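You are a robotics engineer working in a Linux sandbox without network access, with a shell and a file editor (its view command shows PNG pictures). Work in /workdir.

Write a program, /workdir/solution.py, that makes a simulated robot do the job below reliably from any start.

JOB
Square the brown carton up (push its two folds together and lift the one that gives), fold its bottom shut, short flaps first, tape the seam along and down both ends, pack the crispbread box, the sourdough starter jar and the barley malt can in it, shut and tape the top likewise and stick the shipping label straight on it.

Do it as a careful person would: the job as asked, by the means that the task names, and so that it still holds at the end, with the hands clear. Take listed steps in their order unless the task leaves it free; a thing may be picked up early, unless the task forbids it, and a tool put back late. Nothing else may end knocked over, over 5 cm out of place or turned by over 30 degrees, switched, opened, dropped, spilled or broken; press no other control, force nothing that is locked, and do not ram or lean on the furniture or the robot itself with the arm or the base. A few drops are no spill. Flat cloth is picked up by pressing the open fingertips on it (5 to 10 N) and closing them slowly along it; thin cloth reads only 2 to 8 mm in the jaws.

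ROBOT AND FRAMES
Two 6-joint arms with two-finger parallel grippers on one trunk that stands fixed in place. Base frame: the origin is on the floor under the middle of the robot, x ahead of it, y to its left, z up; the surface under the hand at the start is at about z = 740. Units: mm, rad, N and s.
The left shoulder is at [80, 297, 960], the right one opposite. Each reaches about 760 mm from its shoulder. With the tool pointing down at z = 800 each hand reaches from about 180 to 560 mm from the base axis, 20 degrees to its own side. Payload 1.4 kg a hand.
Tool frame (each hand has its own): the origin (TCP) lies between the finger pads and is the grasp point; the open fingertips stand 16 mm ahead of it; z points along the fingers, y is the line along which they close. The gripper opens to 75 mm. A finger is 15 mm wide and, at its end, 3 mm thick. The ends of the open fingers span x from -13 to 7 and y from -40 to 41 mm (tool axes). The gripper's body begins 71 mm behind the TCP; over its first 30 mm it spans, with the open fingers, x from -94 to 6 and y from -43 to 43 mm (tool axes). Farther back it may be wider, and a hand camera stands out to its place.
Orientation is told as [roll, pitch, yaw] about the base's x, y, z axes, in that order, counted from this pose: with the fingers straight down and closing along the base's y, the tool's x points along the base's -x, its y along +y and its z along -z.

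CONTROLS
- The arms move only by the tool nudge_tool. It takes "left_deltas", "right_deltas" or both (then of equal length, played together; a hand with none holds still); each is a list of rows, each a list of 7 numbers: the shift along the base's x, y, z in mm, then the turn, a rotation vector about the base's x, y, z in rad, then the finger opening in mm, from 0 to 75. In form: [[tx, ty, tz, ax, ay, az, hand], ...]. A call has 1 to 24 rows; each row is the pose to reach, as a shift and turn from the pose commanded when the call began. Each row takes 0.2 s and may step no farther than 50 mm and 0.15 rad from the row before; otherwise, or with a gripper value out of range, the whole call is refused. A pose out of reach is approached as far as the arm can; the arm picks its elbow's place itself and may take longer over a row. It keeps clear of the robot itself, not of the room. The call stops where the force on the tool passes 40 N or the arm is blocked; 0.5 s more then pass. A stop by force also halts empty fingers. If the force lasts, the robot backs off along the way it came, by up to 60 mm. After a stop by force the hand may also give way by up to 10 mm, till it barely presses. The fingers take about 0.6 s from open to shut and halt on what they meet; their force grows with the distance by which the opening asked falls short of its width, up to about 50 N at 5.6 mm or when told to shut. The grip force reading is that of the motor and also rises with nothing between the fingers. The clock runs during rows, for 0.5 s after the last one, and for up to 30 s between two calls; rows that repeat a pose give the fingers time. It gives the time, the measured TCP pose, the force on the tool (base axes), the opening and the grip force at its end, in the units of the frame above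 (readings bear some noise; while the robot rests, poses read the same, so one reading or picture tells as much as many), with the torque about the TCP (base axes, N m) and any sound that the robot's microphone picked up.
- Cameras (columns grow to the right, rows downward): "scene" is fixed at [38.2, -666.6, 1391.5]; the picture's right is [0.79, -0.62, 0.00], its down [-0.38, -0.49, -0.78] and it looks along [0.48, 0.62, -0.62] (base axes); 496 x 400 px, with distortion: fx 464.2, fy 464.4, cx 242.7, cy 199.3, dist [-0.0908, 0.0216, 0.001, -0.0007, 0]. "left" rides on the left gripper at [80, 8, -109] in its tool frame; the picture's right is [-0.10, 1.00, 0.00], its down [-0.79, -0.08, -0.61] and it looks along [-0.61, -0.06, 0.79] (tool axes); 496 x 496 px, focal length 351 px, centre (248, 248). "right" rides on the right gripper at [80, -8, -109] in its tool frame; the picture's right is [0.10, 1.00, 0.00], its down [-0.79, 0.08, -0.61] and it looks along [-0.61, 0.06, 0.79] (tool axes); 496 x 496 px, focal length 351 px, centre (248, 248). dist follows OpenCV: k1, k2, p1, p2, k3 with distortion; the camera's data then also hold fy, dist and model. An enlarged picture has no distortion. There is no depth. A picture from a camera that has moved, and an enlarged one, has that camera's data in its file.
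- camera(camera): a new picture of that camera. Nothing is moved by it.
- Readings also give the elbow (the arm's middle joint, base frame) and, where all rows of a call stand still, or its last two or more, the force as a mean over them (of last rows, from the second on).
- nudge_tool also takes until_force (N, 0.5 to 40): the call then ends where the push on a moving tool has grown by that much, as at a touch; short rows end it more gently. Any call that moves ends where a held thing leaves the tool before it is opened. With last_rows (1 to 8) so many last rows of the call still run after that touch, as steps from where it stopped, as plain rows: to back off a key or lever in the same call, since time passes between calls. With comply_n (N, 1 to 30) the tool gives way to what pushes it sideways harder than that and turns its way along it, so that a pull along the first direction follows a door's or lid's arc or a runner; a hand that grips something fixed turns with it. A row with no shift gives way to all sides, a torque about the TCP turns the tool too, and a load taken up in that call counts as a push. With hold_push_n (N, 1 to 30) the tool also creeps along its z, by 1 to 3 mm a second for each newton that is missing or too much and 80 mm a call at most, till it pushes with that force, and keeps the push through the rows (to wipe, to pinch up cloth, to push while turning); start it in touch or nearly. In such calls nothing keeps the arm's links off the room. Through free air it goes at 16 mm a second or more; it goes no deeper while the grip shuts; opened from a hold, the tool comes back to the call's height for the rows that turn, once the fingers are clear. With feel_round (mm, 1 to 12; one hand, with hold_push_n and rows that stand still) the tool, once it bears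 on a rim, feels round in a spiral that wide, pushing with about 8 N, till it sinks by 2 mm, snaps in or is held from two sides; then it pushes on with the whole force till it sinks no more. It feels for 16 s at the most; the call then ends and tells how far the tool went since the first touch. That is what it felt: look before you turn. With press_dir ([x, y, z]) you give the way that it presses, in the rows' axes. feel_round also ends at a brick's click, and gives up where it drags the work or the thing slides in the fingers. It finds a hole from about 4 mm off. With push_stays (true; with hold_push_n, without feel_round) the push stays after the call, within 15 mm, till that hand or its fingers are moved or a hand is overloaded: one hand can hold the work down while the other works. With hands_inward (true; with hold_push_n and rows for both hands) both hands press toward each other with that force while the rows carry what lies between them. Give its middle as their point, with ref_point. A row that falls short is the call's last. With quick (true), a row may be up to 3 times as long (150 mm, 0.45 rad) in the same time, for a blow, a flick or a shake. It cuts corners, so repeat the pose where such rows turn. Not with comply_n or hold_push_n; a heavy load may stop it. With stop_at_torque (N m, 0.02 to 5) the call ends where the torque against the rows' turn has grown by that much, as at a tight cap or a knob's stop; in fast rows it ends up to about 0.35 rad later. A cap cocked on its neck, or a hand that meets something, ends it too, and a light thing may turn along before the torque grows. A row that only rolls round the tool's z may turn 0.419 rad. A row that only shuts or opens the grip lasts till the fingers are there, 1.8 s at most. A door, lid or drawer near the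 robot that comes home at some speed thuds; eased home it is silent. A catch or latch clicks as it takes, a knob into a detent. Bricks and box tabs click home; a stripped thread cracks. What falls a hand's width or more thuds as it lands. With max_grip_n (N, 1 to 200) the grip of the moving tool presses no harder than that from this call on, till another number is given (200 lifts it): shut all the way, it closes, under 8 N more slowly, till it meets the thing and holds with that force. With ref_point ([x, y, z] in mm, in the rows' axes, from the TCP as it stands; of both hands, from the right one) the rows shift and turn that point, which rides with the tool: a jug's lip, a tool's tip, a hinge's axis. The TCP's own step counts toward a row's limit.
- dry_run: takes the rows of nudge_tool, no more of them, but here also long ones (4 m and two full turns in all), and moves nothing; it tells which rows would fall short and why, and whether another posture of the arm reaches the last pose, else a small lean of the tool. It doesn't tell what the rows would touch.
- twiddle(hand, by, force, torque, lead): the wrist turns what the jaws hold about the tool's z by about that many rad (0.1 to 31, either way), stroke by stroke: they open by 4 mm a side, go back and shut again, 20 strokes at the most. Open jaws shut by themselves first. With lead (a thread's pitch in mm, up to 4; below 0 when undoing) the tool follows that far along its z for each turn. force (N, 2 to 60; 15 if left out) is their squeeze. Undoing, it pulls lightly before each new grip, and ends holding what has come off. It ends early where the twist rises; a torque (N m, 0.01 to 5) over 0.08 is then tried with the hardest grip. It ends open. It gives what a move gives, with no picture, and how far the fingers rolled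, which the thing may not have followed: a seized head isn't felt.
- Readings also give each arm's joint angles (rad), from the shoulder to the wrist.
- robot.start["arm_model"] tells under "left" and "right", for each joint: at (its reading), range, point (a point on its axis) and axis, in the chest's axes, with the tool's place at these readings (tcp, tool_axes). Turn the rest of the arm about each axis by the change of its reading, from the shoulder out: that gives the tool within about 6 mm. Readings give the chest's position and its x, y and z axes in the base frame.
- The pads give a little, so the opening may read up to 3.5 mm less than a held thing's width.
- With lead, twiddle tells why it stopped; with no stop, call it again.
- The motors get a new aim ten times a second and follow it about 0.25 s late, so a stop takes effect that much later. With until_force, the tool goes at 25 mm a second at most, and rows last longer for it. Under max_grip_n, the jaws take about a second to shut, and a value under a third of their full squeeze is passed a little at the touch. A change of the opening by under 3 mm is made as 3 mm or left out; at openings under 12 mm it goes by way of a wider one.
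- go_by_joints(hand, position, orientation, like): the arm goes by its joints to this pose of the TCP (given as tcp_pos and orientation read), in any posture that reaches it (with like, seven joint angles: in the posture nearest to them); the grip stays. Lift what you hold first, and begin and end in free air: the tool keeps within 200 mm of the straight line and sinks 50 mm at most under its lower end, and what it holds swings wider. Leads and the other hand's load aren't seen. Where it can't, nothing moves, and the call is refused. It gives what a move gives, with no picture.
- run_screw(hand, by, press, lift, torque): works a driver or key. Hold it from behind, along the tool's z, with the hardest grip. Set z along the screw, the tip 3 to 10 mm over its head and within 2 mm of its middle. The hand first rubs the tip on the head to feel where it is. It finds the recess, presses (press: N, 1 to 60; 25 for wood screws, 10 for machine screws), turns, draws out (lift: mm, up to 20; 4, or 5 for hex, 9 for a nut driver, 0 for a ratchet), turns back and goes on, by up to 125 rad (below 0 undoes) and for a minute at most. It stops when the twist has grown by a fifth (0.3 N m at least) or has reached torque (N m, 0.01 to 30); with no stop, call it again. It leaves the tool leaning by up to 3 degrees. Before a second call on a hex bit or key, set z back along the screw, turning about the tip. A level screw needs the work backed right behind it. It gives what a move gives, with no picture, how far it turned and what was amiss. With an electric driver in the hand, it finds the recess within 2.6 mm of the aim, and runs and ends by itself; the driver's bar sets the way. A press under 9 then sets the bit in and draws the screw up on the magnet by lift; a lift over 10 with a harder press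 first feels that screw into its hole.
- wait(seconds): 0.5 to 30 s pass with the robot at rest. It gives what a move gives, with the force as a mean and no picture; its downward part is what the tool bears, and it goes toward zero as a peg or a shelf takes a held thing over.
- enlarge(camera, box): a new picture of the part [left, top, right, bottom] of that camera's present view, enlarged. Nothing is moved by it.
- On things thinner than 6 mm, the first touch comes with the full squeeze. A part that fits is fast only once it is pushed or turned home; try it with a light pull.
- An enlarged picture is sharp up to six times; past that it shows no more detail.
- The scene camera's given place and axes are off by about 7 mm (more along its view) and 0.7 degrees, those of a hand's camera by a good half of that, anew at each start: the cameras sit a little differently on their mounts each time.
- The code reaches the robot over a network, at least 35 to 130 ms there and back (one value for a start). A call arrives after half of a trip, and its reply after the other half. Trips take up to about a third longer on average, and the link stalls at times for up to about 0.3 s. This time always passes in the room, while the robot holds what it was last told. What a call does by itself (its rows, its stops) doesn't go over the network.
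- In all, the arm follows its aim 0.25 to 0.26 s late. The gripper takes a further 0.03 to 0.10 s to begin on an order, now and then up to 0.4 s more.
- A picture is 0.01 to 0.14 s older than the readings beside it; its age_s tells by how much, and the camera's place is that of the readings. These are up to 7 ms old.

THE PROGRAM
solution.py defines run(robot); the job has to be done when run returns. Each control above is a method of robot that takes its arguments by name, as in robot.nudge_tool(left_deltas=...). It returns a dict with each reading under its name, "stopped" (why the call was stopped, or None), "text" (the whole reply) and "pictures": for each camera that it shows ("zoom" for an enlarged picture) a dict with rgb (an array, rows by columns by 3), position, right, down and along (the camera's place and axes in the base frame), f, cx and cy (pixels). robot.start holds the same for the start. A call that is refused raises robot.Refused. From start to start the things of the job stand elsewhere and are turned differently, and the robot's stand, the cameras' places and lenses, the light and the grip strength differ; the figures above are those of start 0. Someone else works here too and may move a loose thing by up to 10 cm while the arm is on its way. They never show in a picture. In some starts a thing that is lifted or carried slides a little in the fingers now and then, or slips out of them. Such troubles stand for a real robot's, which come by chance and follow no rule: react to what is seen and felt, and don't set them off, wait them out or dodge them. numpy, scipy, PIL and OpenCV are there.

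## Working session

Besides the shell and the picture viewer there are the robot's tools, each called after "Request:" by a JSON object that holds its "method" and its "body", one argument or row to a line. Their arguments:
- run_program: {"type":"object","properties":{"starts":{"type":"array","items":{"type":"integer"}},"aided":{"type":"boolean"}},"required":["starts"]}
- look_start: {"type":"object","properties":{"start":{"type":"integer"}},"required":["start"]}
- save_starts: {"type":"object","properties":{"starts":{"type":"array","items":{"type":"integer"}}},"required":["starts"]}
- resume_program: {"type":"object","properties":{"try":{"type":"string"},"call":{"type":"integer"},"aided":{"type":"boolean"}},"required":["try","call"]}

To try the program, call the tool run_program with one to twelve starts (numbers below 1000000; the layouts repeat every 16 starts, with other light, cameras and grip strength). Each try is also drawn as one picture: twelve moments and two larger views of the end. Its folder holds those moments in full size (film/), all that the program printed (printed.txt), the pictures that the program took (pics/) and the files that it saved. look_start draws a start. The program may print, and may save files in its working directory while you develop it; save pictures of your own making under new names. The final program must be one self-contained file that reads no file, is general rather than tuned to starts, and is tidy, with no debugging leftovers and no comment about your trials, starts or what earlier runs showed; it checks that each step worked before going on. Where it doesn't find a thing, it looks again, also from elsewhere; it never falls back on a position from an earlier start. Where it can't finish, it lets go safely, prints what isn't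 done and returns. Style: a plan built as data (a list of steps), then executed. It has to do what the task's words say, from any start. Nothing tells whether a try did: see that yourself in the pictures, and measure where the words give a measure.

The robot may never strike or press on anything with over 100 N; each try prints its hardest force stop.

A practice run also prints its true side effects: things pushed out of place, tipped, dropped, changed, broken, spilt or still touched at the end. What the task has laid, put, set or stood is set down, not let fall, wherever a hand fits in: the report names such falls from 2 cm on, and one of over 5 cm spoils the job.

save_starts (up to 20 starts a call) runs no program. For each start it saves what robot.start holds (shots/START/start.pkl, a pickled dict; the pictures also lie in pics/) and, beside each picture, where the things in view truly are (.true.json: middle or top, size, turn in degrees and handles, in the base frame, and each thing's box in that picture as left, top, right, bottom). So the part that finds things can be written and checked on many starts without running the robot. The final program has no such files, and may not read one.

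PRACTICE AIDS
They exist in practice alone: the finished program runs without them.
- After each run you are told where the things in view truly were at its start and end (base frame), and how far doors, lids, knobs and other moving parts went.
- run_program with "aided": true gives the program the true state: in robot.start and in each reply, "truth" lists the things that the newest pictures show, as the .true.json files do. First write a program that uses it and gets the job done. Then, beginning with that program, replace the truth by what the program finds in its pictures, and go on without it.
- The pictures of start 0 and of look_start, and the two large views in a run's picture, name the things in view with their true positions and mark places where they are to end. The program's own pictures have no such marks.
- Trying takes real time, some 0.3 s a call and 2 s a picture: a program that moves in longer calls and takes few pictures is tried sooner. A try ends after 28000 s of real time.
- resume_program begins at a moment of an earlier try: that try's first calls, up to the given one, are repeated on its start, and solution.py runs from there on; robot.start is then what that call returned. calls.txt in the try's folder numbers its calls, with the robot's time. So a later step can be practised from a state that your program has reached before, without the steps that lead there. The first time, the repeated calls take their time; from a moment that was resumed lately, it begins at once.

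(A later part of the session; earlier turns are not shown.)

```bash
cd /workdir; cat src/30*.py src/40*.py
```

```text
# ---------------------------------------------------------------- pictures

FINGER = np.vstack([box_corners((-12, -2, 15), (7, 6, 19)), box_corners((-30, -2, -56), (8, 25, -50)),
                    box_corners((-82, -2, -71), (8, 30, -66))])


def ramp(values, none, full):
    return np.clip((values - none) / (full - none), 0, 1)


def sample(image, uv, outside=0.0):
    """Values of a picture at places (..., 2)."""
    flat = (uv.reshape(-1, 2) - 0.5).astype(np.float32)
    flat = np.pad(flat, ((0, 256 - len(flat) % 256), (0, 0))).reshape(-1, 256, 2)
    values = cv2.remap(image, flat, None, cv2.INTER_LINEAR, borderValue=outside)
    return values.reshape(-1, *image.shape[2:])[:uv.size // 2].reshape(uv.shape[:-1] + image.shape[2:])


class View:
    """A picture, with the state of the arms when it was taken."""

    def __init__(self, arms, camera, picture, whites):
        self.camera = camera
        self.rgb = cv2.GaussianBlur(np.asarray(picture['rgb'], np.float32), (0, 0), 0.7) + 4
        self.size = vec(*self.rgb.shape[1::-1])
        self.focal, self.centre = picture['f'], vec(picture['cx'], picture['cy'])
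        left, _, right = np.linalg.svd(np.column_stack([picture[k] for k in ('right', 'down', 'along')]))
        self.told = Pose(picture['position'], left @ right)
        self.joints = {hand: arms.bent_joints(hand) for hand in HANDS}
        self.gaps = {hand: arms.opening(hand) for hand in HANDS}
        self.shake = np.zeros(6) + 1e-6
        if camera in HANDS:
            self.told = arms.reading(camera).inv() * self.told
            self.shake = vec(0.7, 0.7, 0.7, 0.002, 0.002, 0.002) * (1 + norm(arms.goal[camera].force) / 3)
        self.whites, self.maps, self.brightness = whites, {}, None
        self.add_white(self.eye(arms.errors))

    def add_white(self, eye):
        """The table's colour, where enough of it shows, goes to this camera's list."""
        spots = np.array([(x, y, TABLE) for x in range(330, 640, 8) for y in range(-420, 420, 8)])
        colours = sample(self.rgb, self.pixels(eye, spots)[0], math.nan)
        colours = colours[np.isfinite(colours[:, 0]) & (colours[:, 1] > 70)]
        if len(colours) > 150:
            blue = colours[:, 2]
            white = np.median(colours[(blue >= np.percentile(blue, 65)) & (blue <= np.percentile(blue, 90))], 0)
            if white[0] < 1.55 * white[2]:
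                self.whites.setdefault(self.camera, []).append(white)
                self.brightness = white[1]

    def eye(self, errors):
        """The camera's true pose."""
        own = errors[ERROR_SLOT[self.camera]]
        if self.camera == 'scene':
            return displaced(self.told, own)
        return true_tool(self.camera, self.joints[self.camera], errors) * displaced(self.told, own[12:])

    def eye_by_errors(self, errors):
        """How the camera shifts and turns with each unknown error."""
        change = np.zeros((6, len(errors)))
        if self.camera == 'scene':
            change[:, ERROR_SLOT['scene']] = np.eye(6)
        else:
            q = self.joints[self.camera] + errors[ERROR_SLOT[self.camera]][:6]
            place, by_foot = footing(self.camera, errors).inv()(self.eye(errors).p), np.eye(6)
            by_foot[:3, 3:] = -skew(place - FOOT[self.camera])
            change[:, ERROR_SLOT[self.camera]] = np.hstack(
                [jacobian(self.camera, q, place), by_foot, np.kron(np.eye(2), tool_at(self.camera, q).R)])
        return change

    def pixels(self, eye, points):
        seen = eye.inv()(points)
        return self.centre + self.focal * seen[..., :2] / np.maximum(seen[..., 2:], 1.0), seen[..., 2]

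    def colour(self, kind):
        """For each pixel, how much it looks like that kind of surface (0 to 1)."""
        if not self.maps:
            white = np.median(self.whites.get(self.camera, [vec(205, 192, 174)]), 0)
            white = white * (self.brightness or white[1]) / white[1]
            red, green, blue = np.moveaxis(np.log(self.rgb / white).astype(np.float32), 2, 0)
            u, v, light = red - green, green - blue, np.exp(green)
            warm, off = (0.48 * u + 0.875 * v) / 0.33, np.abs(0.875 * u - 0.48 * v)
            plain = ramp(np.hypot(u, v), 0.24, 0.14)
            self.maps = {
                'card': ramp(warm, 0.15, 0.9) * ramp(off, 0.25, 0.15) * ramp(light, 0.08, 0.16),
                'orange': ramp(warm, 0.7, 1.9) * ramp(off, 0.4, 0.25),
                'red': ramp(u - 0.5 * v, 0.12, 0.65),
                'green': ramp(-u, 0.06, 0.33) * ramp(v, -0.08, 0.0),
                'blue': ramp(-v - 0.3 * u, 0.12, 0.4),
                'dark': plain * ramp(light, 0.7, 0.45),
                'pale': ramp(light, 0.45, 0.85) * ramp(np.hypot(u, v), 0.26, 0.12),
                'light': light}
        return self.maps[kind]

    def hidden(self, errors, depth):
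        """1 where the robot may stand in front of something at that depth."""
        eye, mask = self.eye(errors), np.zeros(self.rgb.shape[:2], np.float32)
        for hand in HANDS:
            if hand == self.camera:
                mask[int(0.73 * len(mask)):] = 1
                for side in (1, -1):
                    finger = (FINGER + self.gaps[hand] / 2 * Y) * (1, side, 1)
                    uv = self.pixels(eye, true_tool(hand, self.joints[hand], errors)(finger))[0]
                    cv2.fillConvexPoly(mask, cv2.convexHull(uv.astype(np.int32)), 1.0)
            else:
                q = self.joints[hand] + errors[ERROR_SLOT[hand]][:6]
                middles, radii = arm_balls(hand, q, hand_balls(hand, self.gaps[hand]))
                for uv, far, radius in zip(*self.pixels(eye, footing(hand, errors)(middles)), radii):
                    if radius < far < depth + 100:
                        cv2.circle(mask, tuple(int(k) for k in uv), int(self.focal * (radius + 3) / far), 1.0, -1)
        return mask


class Outline:
    """Spots along the outline of convex parts in a view: each lies on the edge between two corners.

    A 'blank' part only hides the outline of others; a 'pale' one is drawn on top of them.
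    """

    def __init__(self, view, eye, parts, spacing):
        corners = np.vstack([corners for _, corners in parts])
        uv, depth = view.pixels(eye, corners)
        cover = np.zeros(view.rgb.shape[:2], np.float32)
        spots, first = [np.zeros((0, 6))], 0
        for number, (_, own) in enumerate(parts):
            index, first = np.arange(first, first + len(own)), first + len(own)
            if depth[index].min() < 20:
                continue
            ring = index[cv2.convexHull(uv[index].astype(np.float32), returnPoints=False)[:, 0]]
            cv2.fillConvexPoly(cover, np.round(16 * (uv[ring] - 0.5)).astype(np.int32), 1.0, shift=4)
            sides = uv[np.roll(ring, -1)] - uv[ring]
            lengths = np.linalg.norm(sides, axis=1) + 1e-9
            along = np.arange(spacing / 2, lengths.sum(), spacing)
            side = np.searchsorted(np.cumsum(lengths), along)
            share = 1 - (np.cumsum(lengths)[side] - along) / lengths[side]
            outward = sides[side, ::-1] * (1, -1) / lengths[side, None]
            spots.append(np.column_stack([ring[side], np.roll(ring, -1)[side], share, outward, 0 * side + number]))
        spots = np.vstack(spots)
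        start, end, share = spots[:, 0].astype(int), spots[:, 1].astype(int), spots[:, 2]
        self.uv = uv[start] + share[:, None] * (uv[end] - uv[start])
        kinds = np.array([kind for kind, _ in parts])[spots[:, 5].astype(int)]
        covered = np.maximum(*(sample(cover, self.uv + k * spots[:, 3:5]) for k in (2.0, 4.0)))
        keep = ((covered < 0.3) | (kinds == 'pale')) & (kinds != 'blank')
        share = share * depth[start] / (share * depth[start] + (1 - share) * depth[end])
        self.start, self.end, self.share, self.uv = start[keep], end[keep], share[keep, None], self.uv[keep]
        self.outward, self.kinds, self.depth = spots[keep, 3:5], kinds[keep], float(np.mean(depth))

    def points(self, corners):
        return corners[self.start] + self.share * (corners[self.end] - corners[self.start])

    def measure(self, view, hidden, reach):
        """Where the colour ends along each spot's normal: the pixel, whether it was found, whether it could be."""
        width = max(6, int(reach))
        offsets = np.arange(-2 * math.ceil(reach) - width, 2 * math.ceil(reach) + width + 1) / 2
        places = self.uv[:, None] + offsets[:, None] * self.outward[:, None]
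        profile = np.zeros(places.shape[:2])
        for kind in set(self.kinds):
            profile[self.kinds == kind] = sample(view.colour(kind), places[self.kinds == kind])
        sums = [np.cumsum(values, 1) for values in (profile, sample(hidden, places, 1.0))]
        inner, outer = sums[0][:, width:-width] - sums[0][:, :-2 * width], sums[0][:, 2 * width:] - sums[0][:, width:-width]
        blind = sums[1][:, 2 * width:] - sums[1][:, :-2 * width] > 0.5
        middles = offsets[width:-width] + 0.25
        step = (inner - outer) / width
        best = np.argmax(np.where(blind, -1, step) - 0.15 * np.abs(middles) / reach, 1)
        rows, at = np.arange(len(best)), np.clip(best, 1, len(middles) - 2)
        before, here, after = (step[rows, at + k] for k in (-1, 0, 1))
        found = (here > 0.4) & ~blind[rows, at] & (at == best)
        fine = np.clip(0.25 * (after - before) / np.maximum(2 * here - before - after, 1e-3), -0.5, 0.5)
        return self.uv + (middles[at] + fine)[:, None] * self.outward, found, ~blind[:, len(middles) // 2] | found


class Eyes:
    """Finds things by their outlines, and learns the arms' and cameras' errors while it does."""

    def __init__(self, arms):
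        self.arms = arms
        self.scene = {k: v for k, v in arms.robot.start['pictures']['scene'].items() if k != 'rgb'}
        self.frame = arms.robot.start['pictures']['scene']['rgb'].shape[1::-1]
        self.whites = {}

    def hand_view(self, hand):
        return View(self.arms, hand, self.arms.call('camera', camera=hand)['pictures'][hand], self.whites)

    def scene_view(self, point, width):
        """The scene camera's view of a patch that wide round a point."""
        seen = [np.dot(point - vec(*self.scene['position']), self.scene[k]) for k in ('right', 'down', 'along')]
        size = np.minimum(self.scene['f'] * width / seen[2], self.frame)
        middle = vec(self.scene['cx'], self.scene['cy']) + self.scene['f'] * vec(*seen[:2]) / seen[2]
        corner = np.clip(middle - size / 2, 0, self.frame - size)
        reply = self.arms.call('enlarge', camera='scene', box=[int(k) for k in (*corner, *(corner + size))])
        return View(self.arms, 'scene', reply['pictures']['zoom'], self.whites)

    def patches(self, thing, views, taken):
        """The thing moved to the places where most of its colour shows, outside the taken blocks."""
        kind, corners = thing.parts()[0]
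        grid = np.array([[(x, y, corners[:, 2].mean()) for y in range(-620, 621, 10)] for x in range(220, 860, 10)])
        shade = np.nan_to_num(self.shade(views, grid, kind))
        for other in taken:
            shade *= off_block(grid[..., None, :], 0, *other) > 10
        shade = cv2.GaussianBlur(shade, (0, 0), min(6.0, thing.girth / 120))
        for _ in range(3):
            place = grid[np.unravel_index(np.argmax(shade), shade.shape)]
            shade[np.linalg.norm(grid - place, axis=-1) < 90] = 0
            yield thing.moved(Pose(level(place, thing.pose.p[2]), thing.pose.R))

    def search(self, thing, views, span, turns, step):
        """The thing shifted over the table and turned to where its outline fits best."""
        ticks = np.arange(-span, span + 1, step)
        shifts = np.array([(x, y, 0.0) for x in ticks for y in ticks])
        scores = np.zeros((len(turns), len(shifts)))
        for view in views:
            eye, soft = view.eye(self.arms.errors), {}
            depth = float(view.pixels(eye, thing.pose.p)[1])
            if depth < 60:
                continue
            width = max(2.0, 0.8 * step * view.focal / depth)
            shown = 1 - view.hidden(self.arms.errors, depth)
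            for row, angle in zip(scores, turns):
                parts = thing.moved(thing.pose.turned(Z, angle)).parts()
                outline = Outline(view, eye, parts, max(width, thing.girth / 70 * view.focal / depth))
                uv = view.pixels(eye, shifts[:, None] + outline.points(np.vstack([c for _, c in parts])))[0]
                for kind in set(outline.kinds):
                    if kind not in soft:
                        soft[kind] = cv2.GaussianBlur((view.colour(kind) - 0.5) * shown, (0, 0), width / 2)
                    own = outline.kinds == kind
                    inner, outer = (sample(soft[kind], uv[:, own] + k * width * outline.outward[own]) for k in (-1, 1))
                    row += np.minimum(inner, -outer).clip(-0.15, None).sum(1) / len(own)
        angle, shift = np.unravel_index(np.argmax(scores), scores.shape)
        return thing.moved(thing.pose.turned(Z, turns[angle]).shifted(shifts[shift]))

    def fit(self, thing, views, reaches=(12, 8, 5, 3, 2), learn=True):
        """The thing as it fits the views best, or None where too little of its outline is borne out."""
        own, known = len(thing.spread), len(self.arms.errors)
        x = np.zeros(own + known + 6 * len(views))
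        prior = np.diag(np.concatenate([thing.spread, np.ones(known)] + [view.shake for view in views]) ** -2.0)
        prior[own:own + known, own:own + known] = np.linalg.inv(self.arms.doubt)
        hidden = {}

        def corners_at(values):
            return np.vstack([corners for _, corners in thing.varied(values).parts()])

        for reach in reaches:
            errors, corners = self.arms.errors + x[own:own + known], corners_at(x[:own])
            parts = thing.varied(x[:own]).parts()
            by_own = np.stack([(corners_at(x[:own] + 0.01 * e) - corners) / 0.01 for e in np.eye(own)], -1)
            sights, could = [], 0
            for number, view in enumerate(views):
                slot = slice(own + known + 6 * number, own + known + 6 * number + 6)
                eye = view.eye(errors)
                eye = Pose(eye.p + x[slot][:3], from_rotvec(x[slot][3:]) @ eye.R)
                outline = Outline(view, eye, parts, 5.0)
                if not len(outline.uv) or outline.depth < 60:
                    continue
                if number not in hidden:
                    hidden[number] = view.hidden(errors, outline.depth)
                scale = view.focal / outline.depth
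                pixels, found, visible = outline.measure(view, hidden[number], max(2.0, reach * scale))
                points = outline.points(corners)
                uv, depth = view.pixels(eye, points)
                slant = np.sum((uv - view.centre) * outline.outward, 1) / view.focal
                pull = np.column_stack([outline.outward, -slant]) @ eye.R.T * (view.focal / depth[:, None])
                by_eye = np.hstack([-pull, np.cross(pull, points - eye.p)])
                rows = np.zeros((len(uv), len(x)))
                moves = by_own[outline.start] + outline.share[..., None] * (by_own[outline.end] - by_own[outline.start])
                rows[:, :own] = np.einsum('nk,nkp->np', pull, moves)
                rows[:, own:own + known], rows[:, slot] = by_eye @ view.eye_by_errors(errors), by_eye
                noise = max(0.7, 0.6 * scale, reach * scale / 4)
                sights.append(np.column_stack([rows, np.sum((pixels - uv) * outline.outward, 1)])[found] / noise)
                could += visible.sum()
            sights = np.vstack(sights + [np.zeros((0, len(x) + 1))])
            rows, misses, change = sights[:, :-1], sights[:, -1], np.zeros(len(x))
            for softness in (9, 4, 2, 1.5, 1.5):
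                weights = 0.15 / (1 + (misses - rows @ change) ** 2 / softness)
                knowledge = prior + rows.T @ (weights[:, None] * rows)
                change = np.linalg.solve(knowledge, rows.T @ (weights * misses) - prior @ x)
            x += change
        borne_out = np.sum(np.abs(misses - rows @ change) < 2.5)
        doubt = np.linalg.inv(knowledge)
        fitted = thing.varied(x[:own])
        fitted.match, fitted.doubt = borne_out / max(could, 1), np.sqrt(np.diag(doubt)[:own])
        if borne_out < 20 or fitted.match < thing.least_match:
            return None
        if learn:
            self.arms.errors = self.arms.errors + x[own:own + known]
            self.arms.doubt = doubt[own:own + known, own:own + known] + np.diag((0.01 * ERROR_SIZE) ** 2)
        return fitted

    def shade(self, views, points, kind):
        """How much each point looks like that kind of surface, as a mean over the views that show it."""
        total, count = np.zeros(points.shape[:-1]), np.zeros(points.shape[:-1])
        for view in views:
            eye = view.eye(self.arms.errors)
            uv, depth = view.pixels(eye, points)
            shown = (depth > 60) & (sample(view.hidden(self.arms.errors, depth.mean()), uv, 1.0) < 0.5)
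            total, count = total + shown * sample(view.colour(kind), uv), count + shown
        return np.where(count > 0, total / np.maximum(count, 1), math.nan)


# ---------------------------------------------------------------- the things

class Thing:
    """A rigid thing on the table: coloured convex parts and the box that bounds it, in its own axes."""

    least_match = 0.45
    plane = np.eye(3)

    def __init__(self, name, shapes, low, high, period, balls=(), weight=0.0, squeeze=20, handle=None):
        self.name, self.shapes, self.low, self.high = name, shapes, vec(*low), vec(*high)
        self.period, self.round_one = period, period == 0
        self.balls, self.weight, self.squeeze = np.array(balls, float), weight, squeeze
        self.grip_y, self.width = handle or (0.0, 2 * self.high[1])
        self.girth = 2 * float(np.sum(self.high[:2] - self.low[:2]))
        self.spread = vec(30, 30, 0.01 if self.round_one else 15)
        self.pose = Pose((0, 0, TABLE - self.low[2]))

    def moved(self, pose):
        twin = object.__new__(type(self))
        twin.__dict__.update(self.__dict__, pose=pose)
        return twin

    def varied(self, values):
        return self.moved(self.pose.turned(self.plane[:, 2], values[2]).shifted(self.plane[:, :2] @ values[:2]))

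    def between(self, tool):
        """The thing, given in tool axes, as it may lie between the jaws of a tool with that pose."""
        twin = self.moved(tool * self.pose)
        twin.plane, twin.spread, twin.least_match = tool.R[:, [2, 0, 1]], vec(12, 12, 8), 0.25
        return twin

    def parts(self):
        return [(kind, self.pose(corners)) for kind, corners in self.shapes]

    def block(self):
        return block(self.pose, self.low, self.high)

    def blocks(self):
        return [self.block()]

    def footprint(self):
        """Points round the box that bounds it, just above the table."""
        pose, half = self.block()
        corners = pose(CORNERS * half)
        return np.array([level(a + share * (b - a), TABLE + 5) for a, b in itertools.combinations(corners, 2)
                         for share in (0, 0.25, 0.5, 0.75, 1)])


JAR = Thing('sourdough starter jar', [('green', drum_corners((0, 0), 27, 24, 36))],
            (-27, -27, -36), (27, 27, 36), 0, [(0, 0, z, 29) for z in (-12, 14)], 1.5)
CAN = Thing('barley malt can', [('red', drum_corners((0, 0), 26, -33, 33)), ('blank', drum_corners((0, 0), 28, 33, 41))],
            (-26, -26, -35), (26, 26, 35), 0, [(0, 0, z, 28) for z in (-12, 14)], 1.5)
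CRISPBREAD = Thing('crispbread box', [('blue', box_corners((-55, -24, -33), (55, 24, 33)))],
                   (-55, -24, -33), (55, 24, 33), 180, [(x, 0, z, 28) for x in (-33, 0, 33) for z in (-11, 13)], 1.0)
GOODS = (CRISPBREAD, JAR, CAN)

# The tape gun's axes: x toward its nose, y toward its blade, z up as it lies.
HANDLE_Y, ROLLER = -18.3, vec(140, -47, 0)
GUN = Thing('tape gun', [('red', box_corners((-153, HANDLE_Y - 10, -16), (-27, HANDLE_Y + 10, 16))),
                         ('orange', drum_corners((36, 10), 52.5, -24, 24))], (-153, -62, -29), (153, 63, 29), 360,
            [(x, HANDLE_Y, 0, 19) for x in range(-137, -20, 28)] + [(36, 10, 0, 57), (95, -25, 0, 30), (132, -40, 0, 27)],
            4.4, 200, (HANDLE_Y, 20.0))

# The feeder's x points from the label's free end to its far end; the label's middle is its origin.
FEEDER = Thing('label feeder', [('dark', box_corners((-22, -59, -75), (84, 59, -1))),
                                ('pale', box_corners((-26, -38, -0.1), (57, 38, 0))),
                                ('blank', box_corners((-60, -42, -3), (-22, 42, 1)))], (-57, -60, -75), (85, 60, 1), 360)

LONG, WIDE, CARD, FLAP = 220.0, 150.0, 3.5, 75.0
LONG_WALL, SHORT_WALL = 50.7, 47.0
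BOTTOM, TOP = 0, 1


class Carton(Thing):
    """Axes: x along the long walls, y from the bottom to the top. Walls 0 and 2 are long, 1 and 3 short.

    `fold` is the angle between the walls, `flaps[end, wall]` how far each flap is folded in.
    """

    def __init__(self):
        self.name, self.girth, self.period, self.round_one = 'carton', 1100.0, 360, False
        self.pose, self.fold, self.flaps = Pose(), 2.0, np.zeros((2, 4))
        self.loose, self.spread = [], vec(30, 30, 10, 0.01)

    def posed(self, pose=None, fold=None):
        """The carton so placed, resting on the table."""
        twin = self.moved(self.pose if pose is None else pose)
        twin.fold, twin.flaps = self.fold if fold is None else fold, self.flaps.copy()
        twin.pose = twin.pose.shifted((TABLE - twin.pose(twin.slabs())[..., 2].min()) * Z)
        return twin

    def doubting(self, fold=0.01, flaps=(), by=15.0):
        """The carton with its fold and these flaps to be measured too."""
        twin = self.moved(self.pose)
        twin.loose, twin.spread = list(flaps), vec(30, 30, 10, fold, *[by] * len(flaps))
        return twin

    def varied(self, values):
        twin = self.posed(super().varied(values).pose, self.fold + values[3])
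        for flap, change in zip(self.loose, values[4:]):
            twin.flaps[flap] += change
        return twin

    def creases(self):
        slope = WIDE / 2 * vec(cos(self.fold), 0, sin(self.fold))
        return np.array([a * LONG / 2 * X + b * slope for a, b in ((-1, -1), (1, -1), (1, 1), (-1, 1))])

    def slabs(self):
        """Corners of the four walls, each followed by its bottom flap and its top flap."""
        creases, slabs, shares = self.creases(), [], (CORNERS + 1) / 2
        for wall in range(4):
            start, span = creases[wall], creases[(wall + 1) % 4] - creases[wall]
            along, half = unit(span), SHORT_WALL if wall % 2 else LONG_WALL
            out = vec(along[2], 0, -along[0])
            slabs.append(start - half * Y + shares @ [span, 2 * half * Y, CARD * out])
            for end, up in ((BOTTOM, -Y), (TOP, Y)):
                c, s = cos(self.flaps[end, wall]), sin(self.flaps[end, wall])
                face = c * out + s * up
                slabs.append(start + 3 * along + half * up + CARD / 2 * (out - face)
                             + shares @ [span - 6 * along, FLAP * (c * up - s * out), CARD * face])
        return np.array(slabs)

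    def hinge(self, end, wall):
        """The middle of a flap's hinge; x points into the carton and z along the open flap."""
        start, finish = self.creases()[[wall, (wall + 1) % 4]]
        along, up = unit(finish - start), Y if end == TOP else -Y
        inward = vec(-along[2], 0, along[0])
        return self.pose * Pose((start + finish - CARD * inward) / 2 + (SHORT_WALL if wall % 2 else LONG_WALL) * up,
                                np.column_stack([inward, np.cross(up, inward), up]))

    def facing(self, direction, walls=range(4)):
        """The wall whose outside looks most nearly that way."""
        return min(walls, key=lambda wall: self.hinge(TOP, wall).R[:, 0] @ direction)

    @property
    def upper_end(self):
        return TOP if self.pose.R[2, 1] > 0 else BOTTOM

    def lid(self):
        """The middle of the shut upper end; x points along the seam toward the robot."""
        return lying(*(self.pose.p + (LONG_WALL + CARD / 2) * Z), 180 + wrap(self.pose.yaw, 180))

    def parts(self):
        return [('card', corners) for corners in self.pose(self.slabs())]

    def block(self):
        corners = self.slabs().reshape(-1, 3)
        return block(self.pose, corners.min(0), corners.max(0))

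    def blocks(self):
        """One block for each wall and flap."""
        parts = []
        for corners in self.pose(self.slabs()):
            sides = corners[[4, 2, 1]] - corners[0]
            sizes = np.linalg.norm(sides, axis=1)
            parts.append((Pose(corners.mean(0), sides.T / sizes), sizes / 2))
        return parts
```

```bash
cd /workdir; cat src/50*.py src/60*.py
```

```text
# ---------------------------------------------------------------- the work bench

LOOKOUT = {hand: Pose((330, 290 * SIDE[hand], 1035), down(-3 * SIDE[hand], 20)) for hand in HANDS}
# Postures (x, y, z, yaw, lean, side, as for the left hand) from which the cameras show the arms' errors.
POSTURES = ((400, 150, 1020, -25, 16, 0), (430, 140, 900, -85, 5, 0), (440, 170, 930, 20, 5, -40),
            (330, 110, 880, -35, 35, 0), (470, 150, 900, -110, -5, 25))


def mirrored(x, y, z, yaw, lean, side):
    return {hand: Pose((x, y * s, z), down(yaw * s, lean, side * s)) for hand, s in SIDE.items()}


def still(stage):
    """The stage without its forces."""
    return {hand: Way(way.pose, way.gap, pace=way.pace) for hand, way in stage.items()}


class Bench:
    """What is known of the table and the things on it, with the means to look at them and to get about."""

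    def __init__(self, robot):
        self.arms = Arms(robot)
        self.eyes = Eyes(self.arms)
        self.things = {}
        self.edge = self.ends = self.site = self.flat_site = self.gun_home = None
        self.held = {}
        self.packed = {}

    @property
    def carton(self):
        return self.things['carton']

    def put(self, thing):
        self.things[thing.name] = thing
        return thing

    def hold(self, hand, thing, pose):
        """The hand has the thing at about that pose in tool axes, centred and squared by the jaws."""
        self.things.pop(thing.name, None)
        if not thing.round_one:
            across = pose.R[:, 1] * np.sign(pose.R[1, 1])
            pose = Pose(R=from_rotvec(np.cross(across, Y))) * pose
        pose = pose.shifted(-pose(thing.grip_y * Y)[1] * Y)
        middle = pose(20 * X if thing.name == GUN.name else 0 * X)
        if hand not in self.held:
            self.arms.goal[hand] = Way(self.arms.aim(hand), None, -thing.weight * Z, middle)
        self.held[hand] = thing.moved(pose)
        self.arms.load[hand] = Load(thing.weight, middle, np.column_stack([pose(thing.balls[:, :3]), thing.balls[:, 3]]))

    def release(self, hand, pose=None):
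        thing, way, load = self.held.pop(hand), self.arms.goal[hand], self.arms.load[hand]
        self.arms.goal[hand] = Way(way.pose, None, way.force + load.weight * Z, load.middle)
        self.arms.load[hand] = Load()
        if pose is not None:
            self.put(thing.moved(pose))

    def look_in_hand(self, hand, cameras):
        """Measures how the held thing lies between the jaws."""
        thing = self.held[hand]
        if abs(self.arms.opening(hand) + 1.5 - thing.width) > 7:
            self.release(hand, self.arms.pose(hand) * thing.pose)
            raise Trouble(f'the {thing.name} has left the fingers')
        views = [self.eyes.hand_view(camera) for camera in cameras]
        found = self.eyes.fit(thing.between(self.arms.pose(hand)), views, (16, 12, 8, 5, 3, 2), learn=False)
        if found:
            self.hold(hand, thing, self.arms.pose(hand).inv() * found.pose)
        return self.held[hand]

    def lift(self, hand, height):
        self.arms.run({hand: Way(self.arms.aim(hand).shifted(height * Z), pace=8, rest=1)})

    def blocks(self, without=()):
        """The table, what stands beside and behind it, and the things on it."""
        if self.ends is None:
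            room = (((150, -900, 0), (1200, 900, 830)), ((0, 450, 0), (1200, 900, 2000)),
                    ((0, -900, 0), (1200, -450, 920)), ((620, -900, 0), (1200, 900, 1200)))
            return [block(Pose(), *corners) for corners in room]
        right, left = self.ends
        room = (((self.edge - 10, -900, 0), (1200, 900, TABLE - 10)), ((0, left + 110, 0), (1200, 1200, 2000)),
                ((0, -1200, 0), (1200, right - 100, 910)))
        leaflet = block(Pose((max(630, self.edge + 370), 0, TABLE), turn(Y, 26)), (0, -270, -100), (300, 380, 320))
        return [block(Pose(), *corners) for corners in room] + [leaflet] + \
            [part for name, thing in self.things.items() if name not in without for part in thing.blocks()]

    def ease(self, stages, without=()):
        """The least free distance (mm) that these stages leave, a joint near its end counting as little."""
        router, worst = Router(self.arms, self.blocks(without)), 60.0
        for stage in stages:
            joints = {hand: joints_for(hand, way.pose) for hand, way in stage.items()}
            for hand, (q, room) in joints.items():
                other = joints[OTHER[hand]][0] if len(joints) == 2 else None
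                worst = min(worst, 150 * room - 5)
                if room > 0:
                    worst = min(worst, router.clearance(hand, q, other, stage[hand].gap))
        return float(worst)

    def go(self, targets, pace=45.0):
        """Brings hands through free air to their targets, each a pose or a Way. Fingers shut first and open last."""
        arms = self.arms
        arms.regain()
        ways = {hand: target if isinstance(target, Way) else Way(target) for hand, target in targets.items()}
        for idle in set(HANDS) - set(ways) - set(self.held):
            joints = {hand: joints_for(hand, ways.get(hand, arms.goal[hand]).pose)[0] for hand in HANDS}
            if Router(arms, []).between(joints) < 22:
                ways[idle] = Way(HOME[idle])
        arms.trim.update({hand: np.zeros(6) for hand in ways})
        shutting = {hand: Way(arms.aim(hand), way.gap, rest=2) for hand, way in ways.items()
                    if way.gap is not None and way.gap < arms.gap[hand] - 3}
        if shutting:
            arms.run(shutting, letting_go=True)
        stages = Router(arms, self.blocks()).stages({hand: way.pose for hand, way in ways.items()}, pace)
        arms.run(*stages, {hand: Way(way.pose, way.gap, rest=1) for hand, way in ways.items()})

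    def watching(self, hands, point, distance):
        """A free stage in which the hands' cameras have a point well in view."""
        def choices(hand):
            for rise, swing in itertools.product((50, 40, 62), (20, 0, 40, -20, -40)):
                yaw = bearing(point - FOOT[hand]) - swing * SIDE[hand]
                R = down(yaw, 70 - rise)
                eye = point + distance * (sin(rise) * Z - cos(rise) * heading(yaw))
                yield Way(Pose(eye - R @ vec(80, 0, -109), R), 75)

        best = [sorted(choices(hand), key=lambda way: -min(30.0, self.ease([{hand: way}])))[:6] for hand in hands]
        return max((dict(zip(hands, ways)) for ways in itertools.product(*best)),
                   key=lambda stage: min(30.0, self.ease([stage])))

    def views(self, thing, hands):
        views = [self.eyes.hand_view(hand) for hand in hands]
        return views + [self.eyes.scene_view(thing.pose.p, 150 + thing.girth / 2.5)]

    def find(self, thing, views):
        """The thing wherever on the table these views show it, or None."""
        taken = [other.block() for name, other in self.things.items() if name != thing.name]
        taken.append(block(Pose(), (0, -900, 0), ((self.edge or 300) + 10, 900, 1000)))
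        turns = [0] if thing.round_one else np.arange(0, thing.period, 8)
        best = None
        for guess in self.eyes.patches(thing, views, taken):
            guess = self.eyes.search(guess, views[:7], min(100.0, thing.girth / 7), turns, 9)
            found = self.eyes.fit(guess, views, (20, 14, 10, 7, 5, 3, 2), learn=False)
            if found and (best is None or found.match > best.match):
                best = found
            if best and best.match > 0.65:
                break
        return best

    def measure(self, thing, views):
        """The thing where it was expected or near there, or None."""
        found = self.eyes.fit(thing, views, learn=False)
        if found is None or found.match < 0.65:
            turns = [0] if thing.round_one else np.arange(-40, 41, 8)
            other = self.eyes.fit(self.eyes.search(thing, views, 126, turns, 9), views, learn=False)
            if other and (found is None or other.match > found.match + 0.05):
                found = other
        return found and self.eyes.fit(found, views, (3, 2))

    def look(self, thing, hands=HANDS):
        """Measures a thing from where the hands are; if that fails, they look again from elsewhere."""
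        found = self.measure(thing, self.views(thing, hands))
        free = [hand for hand in HANDS if hand not in self.held]
        for poses in (LOOKOUT, mirrored(*POSTURES[0]), HOME):
            if found is None:
                self.go({hand: Way(poses[hand], 75) for hand in free})
                views = [self.eyes.hand_view(hand) for hand in free] + [self.eyes.scene_view(vec(480, 0, TABLE), 1100)]
                found = self.measure(thing, views) or self.find(thing, views)
        if found is None:
            raise Trouble(f'the {thing.name} is not to be seen')
        return self.put(found)

    def inspect(self, carton=None):
        """The free hands stand back and measure the carton."""
        carton = carton or self.carton
        self.put(carton)
        free = [hand for hand in HANDS if hand not in self.held]
        self.go(self.watching(free, carton.pose.p, 330))
        return self.look(carton, free)


def calibrate(bench, views):
    """Finds the flat carton, and from it the errors of the arms and cameras."""
    arms, eyes, reaches = bench.arms, bench.eyes, (35, 25, 18, 12, 8, 5, 3, 2, 2)
    slots = np.array([(-35, side * y, 4.5) for side in (1, -1) for y in range(60, 120, 5)])
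    for guess in list(eyes.patches(Carton().posed(), views[:5], [])):
        arms.errors, arms.doubt = first_errors()
        carton = eyes.fit(eyes.search(guess, views[2:5], 96, np.arange(0, 180, 6), 12), views, reaches)
        if carton and carton.match > 0.65:
            poses = [carton.pose.turned(Z, angle) for angle in (0, 180)]
            carton = carton.posed(min(poses, key=lambda pose: np.nanmean(eyes.shade(views, pose(slots), 'light'))))
            arms.errors, arms.doubt = first_errors()
            return eyes.fit(carton, views, reaches) or carton
    raise Trouble('the flat carton is not to be seen')


def survey(bench):
    """Finds everything on the table, and the errors of the arms and cameras."""
    eyes, views = bench.eyes, []
    bench.things, bench.ends = {}, None
    for poses in (LOOKOUT, HOME, *[mirrored(*posture) for posture in POSTURES]):
        bench.go({hand: Way(pose, 75) for hand, pose in poses.items()})
        views += [eyes.hand_view(hand) for hand in HANDS]
        if poses is HOME:
            views.append(eyes.scene_view(vec(480, 0, TABLE), 1100))
    bench.go(HOME)
    bench.put(calibrate(bench, views))
    lines = np.array([[(x, y, TABLE) for y in range(-400, 400, 10)] for x in range(170, 420, 5)])
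    light = np.array([eyes.shade([view], lines, 'light') for view in views])
    steps = np.nanmean(np.abs(light[:, 2:] - light[:, :-2]).clip(0, 0.1), (0, 2))
    bench.edge = float(lines[1 + np.nanargmax(steps), 0, 0])
    for thing in (GUN, FEEDER, *GOODS):
        found = bench.find(thing, views)
        if found is None:
            raise Trouble(f'the {thing.name} is not to be seen')
        views.append(eyes.scene_view(found.pose.p, 150 + thing.girth / 4))
        bench.put(eyes.fit(found, views, (5, 3, 2)) or found)
    sides = np.concatenate([thing.footprint()[:, 1] for thing in bench.things.values()])
    bench.ends = sides.min(), sides.max()
    bench.site = vec(max(450.0, bench.edge + 95), 0, TABLE)
    bench.gun_home = bench.things[GUN.name].pose


# ---------------------------------------------------------------- taking and setting down

HOVER = 45.0


def backed_off(pose, distance=HOVER):
    return pose.shifted(-distance * pose.R[:, 2])


def hand_for(thing):
    return 'left' if thing.pose.p[1] > 0 else 'right'


def grips_on(thing, leans):
    """Tool poses, in the thing's axes, that take it by its top."""
    yaws, shifts = (range(0, 360, 20), (0,)) if thing.round_one else ((0, 180), (0, -22))
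    return [Pose(shift * heading(yaw) + (thing.high[2] - 20) * Z, down(yaw, lean))
            for lean in leans for yaw in yaws for shift in shifts]


def grip_ease(bench, hand, thing, grip):
    pose = thing.pose * grip
    return bench.ease([{hand: Way(pose, 75)}, {hand: Way(backed_off(pose), 75)}], without=[thing.name])


def take(bench, hand, thing, grip, gap=75.0):
    """Closes the hand on a thing, after a last look from just above it."""
    arms = bench.arms
    for _ in range(4):
        bench.go({hand: Way(backed_off(thing.pose * grip), gap)})
        seen = bench.look(thing, [hand])
        moved, thing = (seen.pose * grip).gap_to(backed_off(arms.aim(hand), -HOVER)), seen
        if moved[0] < 12 and moved[1] < 0.15:
            break
    else:
        raise Trouble(f'the {thing.name} does not stay put')
    if grip_ease(bench, hand, thing, grip) < -8 and thing.name != GUN.name:
        raise Trouble(f'there is no room for the fingers at the {thing.name}')
    pose = thing.pose * grip
    arms.run({hand: Way(backed_off(pose, HOVER - 12), pace=12)}, {hand: Way(pose, pace=10, rest=1)})
    arms.settle(hand)
    arms.grip(hand, 0, max_grip_n=thing.squeeze)
    if abs(arms.opening(hand) + 1.5 - thing.width) > 7:
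        raise Trouble(f'the fingers have missed the {thing.name}')
    bench.hold(hand, thing, arms.pose(hand).inv() * thing.pose)


def set_down(bench, hand, pose, gap=75.0, rise=30.0):
    """Lowers what the hand holds from just above that pose, opens the fingers and draws them back."""
    arms, thing = bench.arms, bench.held[hand]
    tool = pose * thing.pose.inv()
    arms.run({hand: Way(tool.shifted(rise / 3 * Z), pace=12)})
    arms.settle(hand)
    arms.run({hand: Way(tool, force=-(1.5 + thing.weight) * Z, at=thing.pose.p, pace=4, rest=2)})
    bench.release(hand, pose)
    arms.run({hand: Way(tool, gap, rest=3)}, letting_go=True)
    arms.run({hand: Way(backed_off(tool, HOVER + 10), pace=15)})


def move_aside(bench, thing, spot):
    hand = hand_for(thing)
    goals = [lying(*level(spot, thing.pose.p[2]), yaw)
             for yaw in (range(0, 360, 40) if thing.round_one else bearing(spot - FOOT[hand]) + vec(0, 180))]
    grips = sorted(grips_on(thing, (5, 20)), key=lambda grip: -min(25.0, grip_ease(bench, hand, thing, grip)))[:8]
    grip, goal = max(itertools.product(grips, goals), key=lambda pair: min(
        grip_ease(bench, hand, thing, pair[0]), grip_ease(bench, hand, thing.moved(pair[1]), pair[0]), 25.0)
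        - 3 * pair[1].gap_to(thing.pose)[1])
    take(bench, hand, thing, grip)
    bench.lift(hand, 22)
    bench.go({hand: goal.shifted(22 * Z) * bench.held[hand].pose.inv()}, pace=25)
    set_down(bench, hand, goal)
    bench.look(bench.things[thing.name], [hand])


def clear_place(bench):
    """Chooses where to square the carton up, and moves the goods out of the way of that work."""
    def rehearsal(site):
        stages, carton, track = [], bench.carton, [bench.carton]
        while not lies_ready(carton, site):
            moves, cartons = flat_shift(carton, site)
            stages, carton, track = stages + moves, cartons[-1], track + cartons
        return stages + squaring(carton), track

    def merit(site):
        stages, track = rehearsal(site)
        rim = np.vstack([carton.footprint() for carton in track[3:]] + [level(site, TABLE + 5)])
        free = [off_block(rim, 0, *bench.things[name].block()) for name in (GUN.name, FEEDER.name)]
        free.append(bench.ease(stages, without=['carton'] + [good.name for good in GOODS]) + 10)
        return min(*free, 20.0) - 0.02 * abs(site[1] + 30)

    bench.flat_site = max((bench.site + y * Y for y in range(-110, 51, 20)), key=merit)
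    stages, track = rehearsal(bench.flat_site)
    stages.append({'right': Way(bench.gun_home * GUN_GRIP['right'], 50)})
    balls = np.vstack([np.column_stack([way.pose(on_tool[:, :3]), on_tool[:, 3]]) for stage in stages
                       for hand, way in stage.items() for on_tool in [hand_balls(hand, 40)]])
    swept = [carton.block() for carton in track] + [block(Pose(bench.site), (-200, -220, 0), (200, 260, 200))]

    def freedom(thing, spots):
        others = [other.block() for name, other in bench.things.items() if name not in (thing.name, 'carton')]
        middles, radii = spots[:, None] + thing.balls[:, :3] @ thing.pose.R.T, thing.balls[:, 3]
        return np.min([off_balls(middles, radii, balls[:, :3], balls[:, 3])]
                      + [off_block(middles, radii, *part) for part in swept], 0), \
            np.min([off_block(middles, radii, *part) for part in others], 0)

    for good in sorted(GOODS, key=lambda good: -abs(bench.things[good.name].pose.p[1])):
        thing = bench.things[good.name]
        hand, now = hand_for(thing), freedom(thing, thing.pose.p[None])[0][0]
        if now > 15:
            continue
        spots = np.array([(x, y, thing.pose.p[2]) for x in np.arange(bench.edge + thing.high[0] + 15, 540, 10)
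                          for y in np.arange(bench.ends[0] + 25, bench.ends[1] - 20, 10) if y * SIDE[hand] > 0])
        work, neighbours = freedom(thing.moved(Pose(thing.pose.p)), spots)
        merits = np.minimum(np.minimum(work, 45), neighbours - 5) - 0.03 * np.linalg.norm(spots - thing.pose.p, axis=1)
        if work[np.argmax(merits)] > now + 10:
            move_aside(bench, thing, spots[np.argmax(merits)])
```

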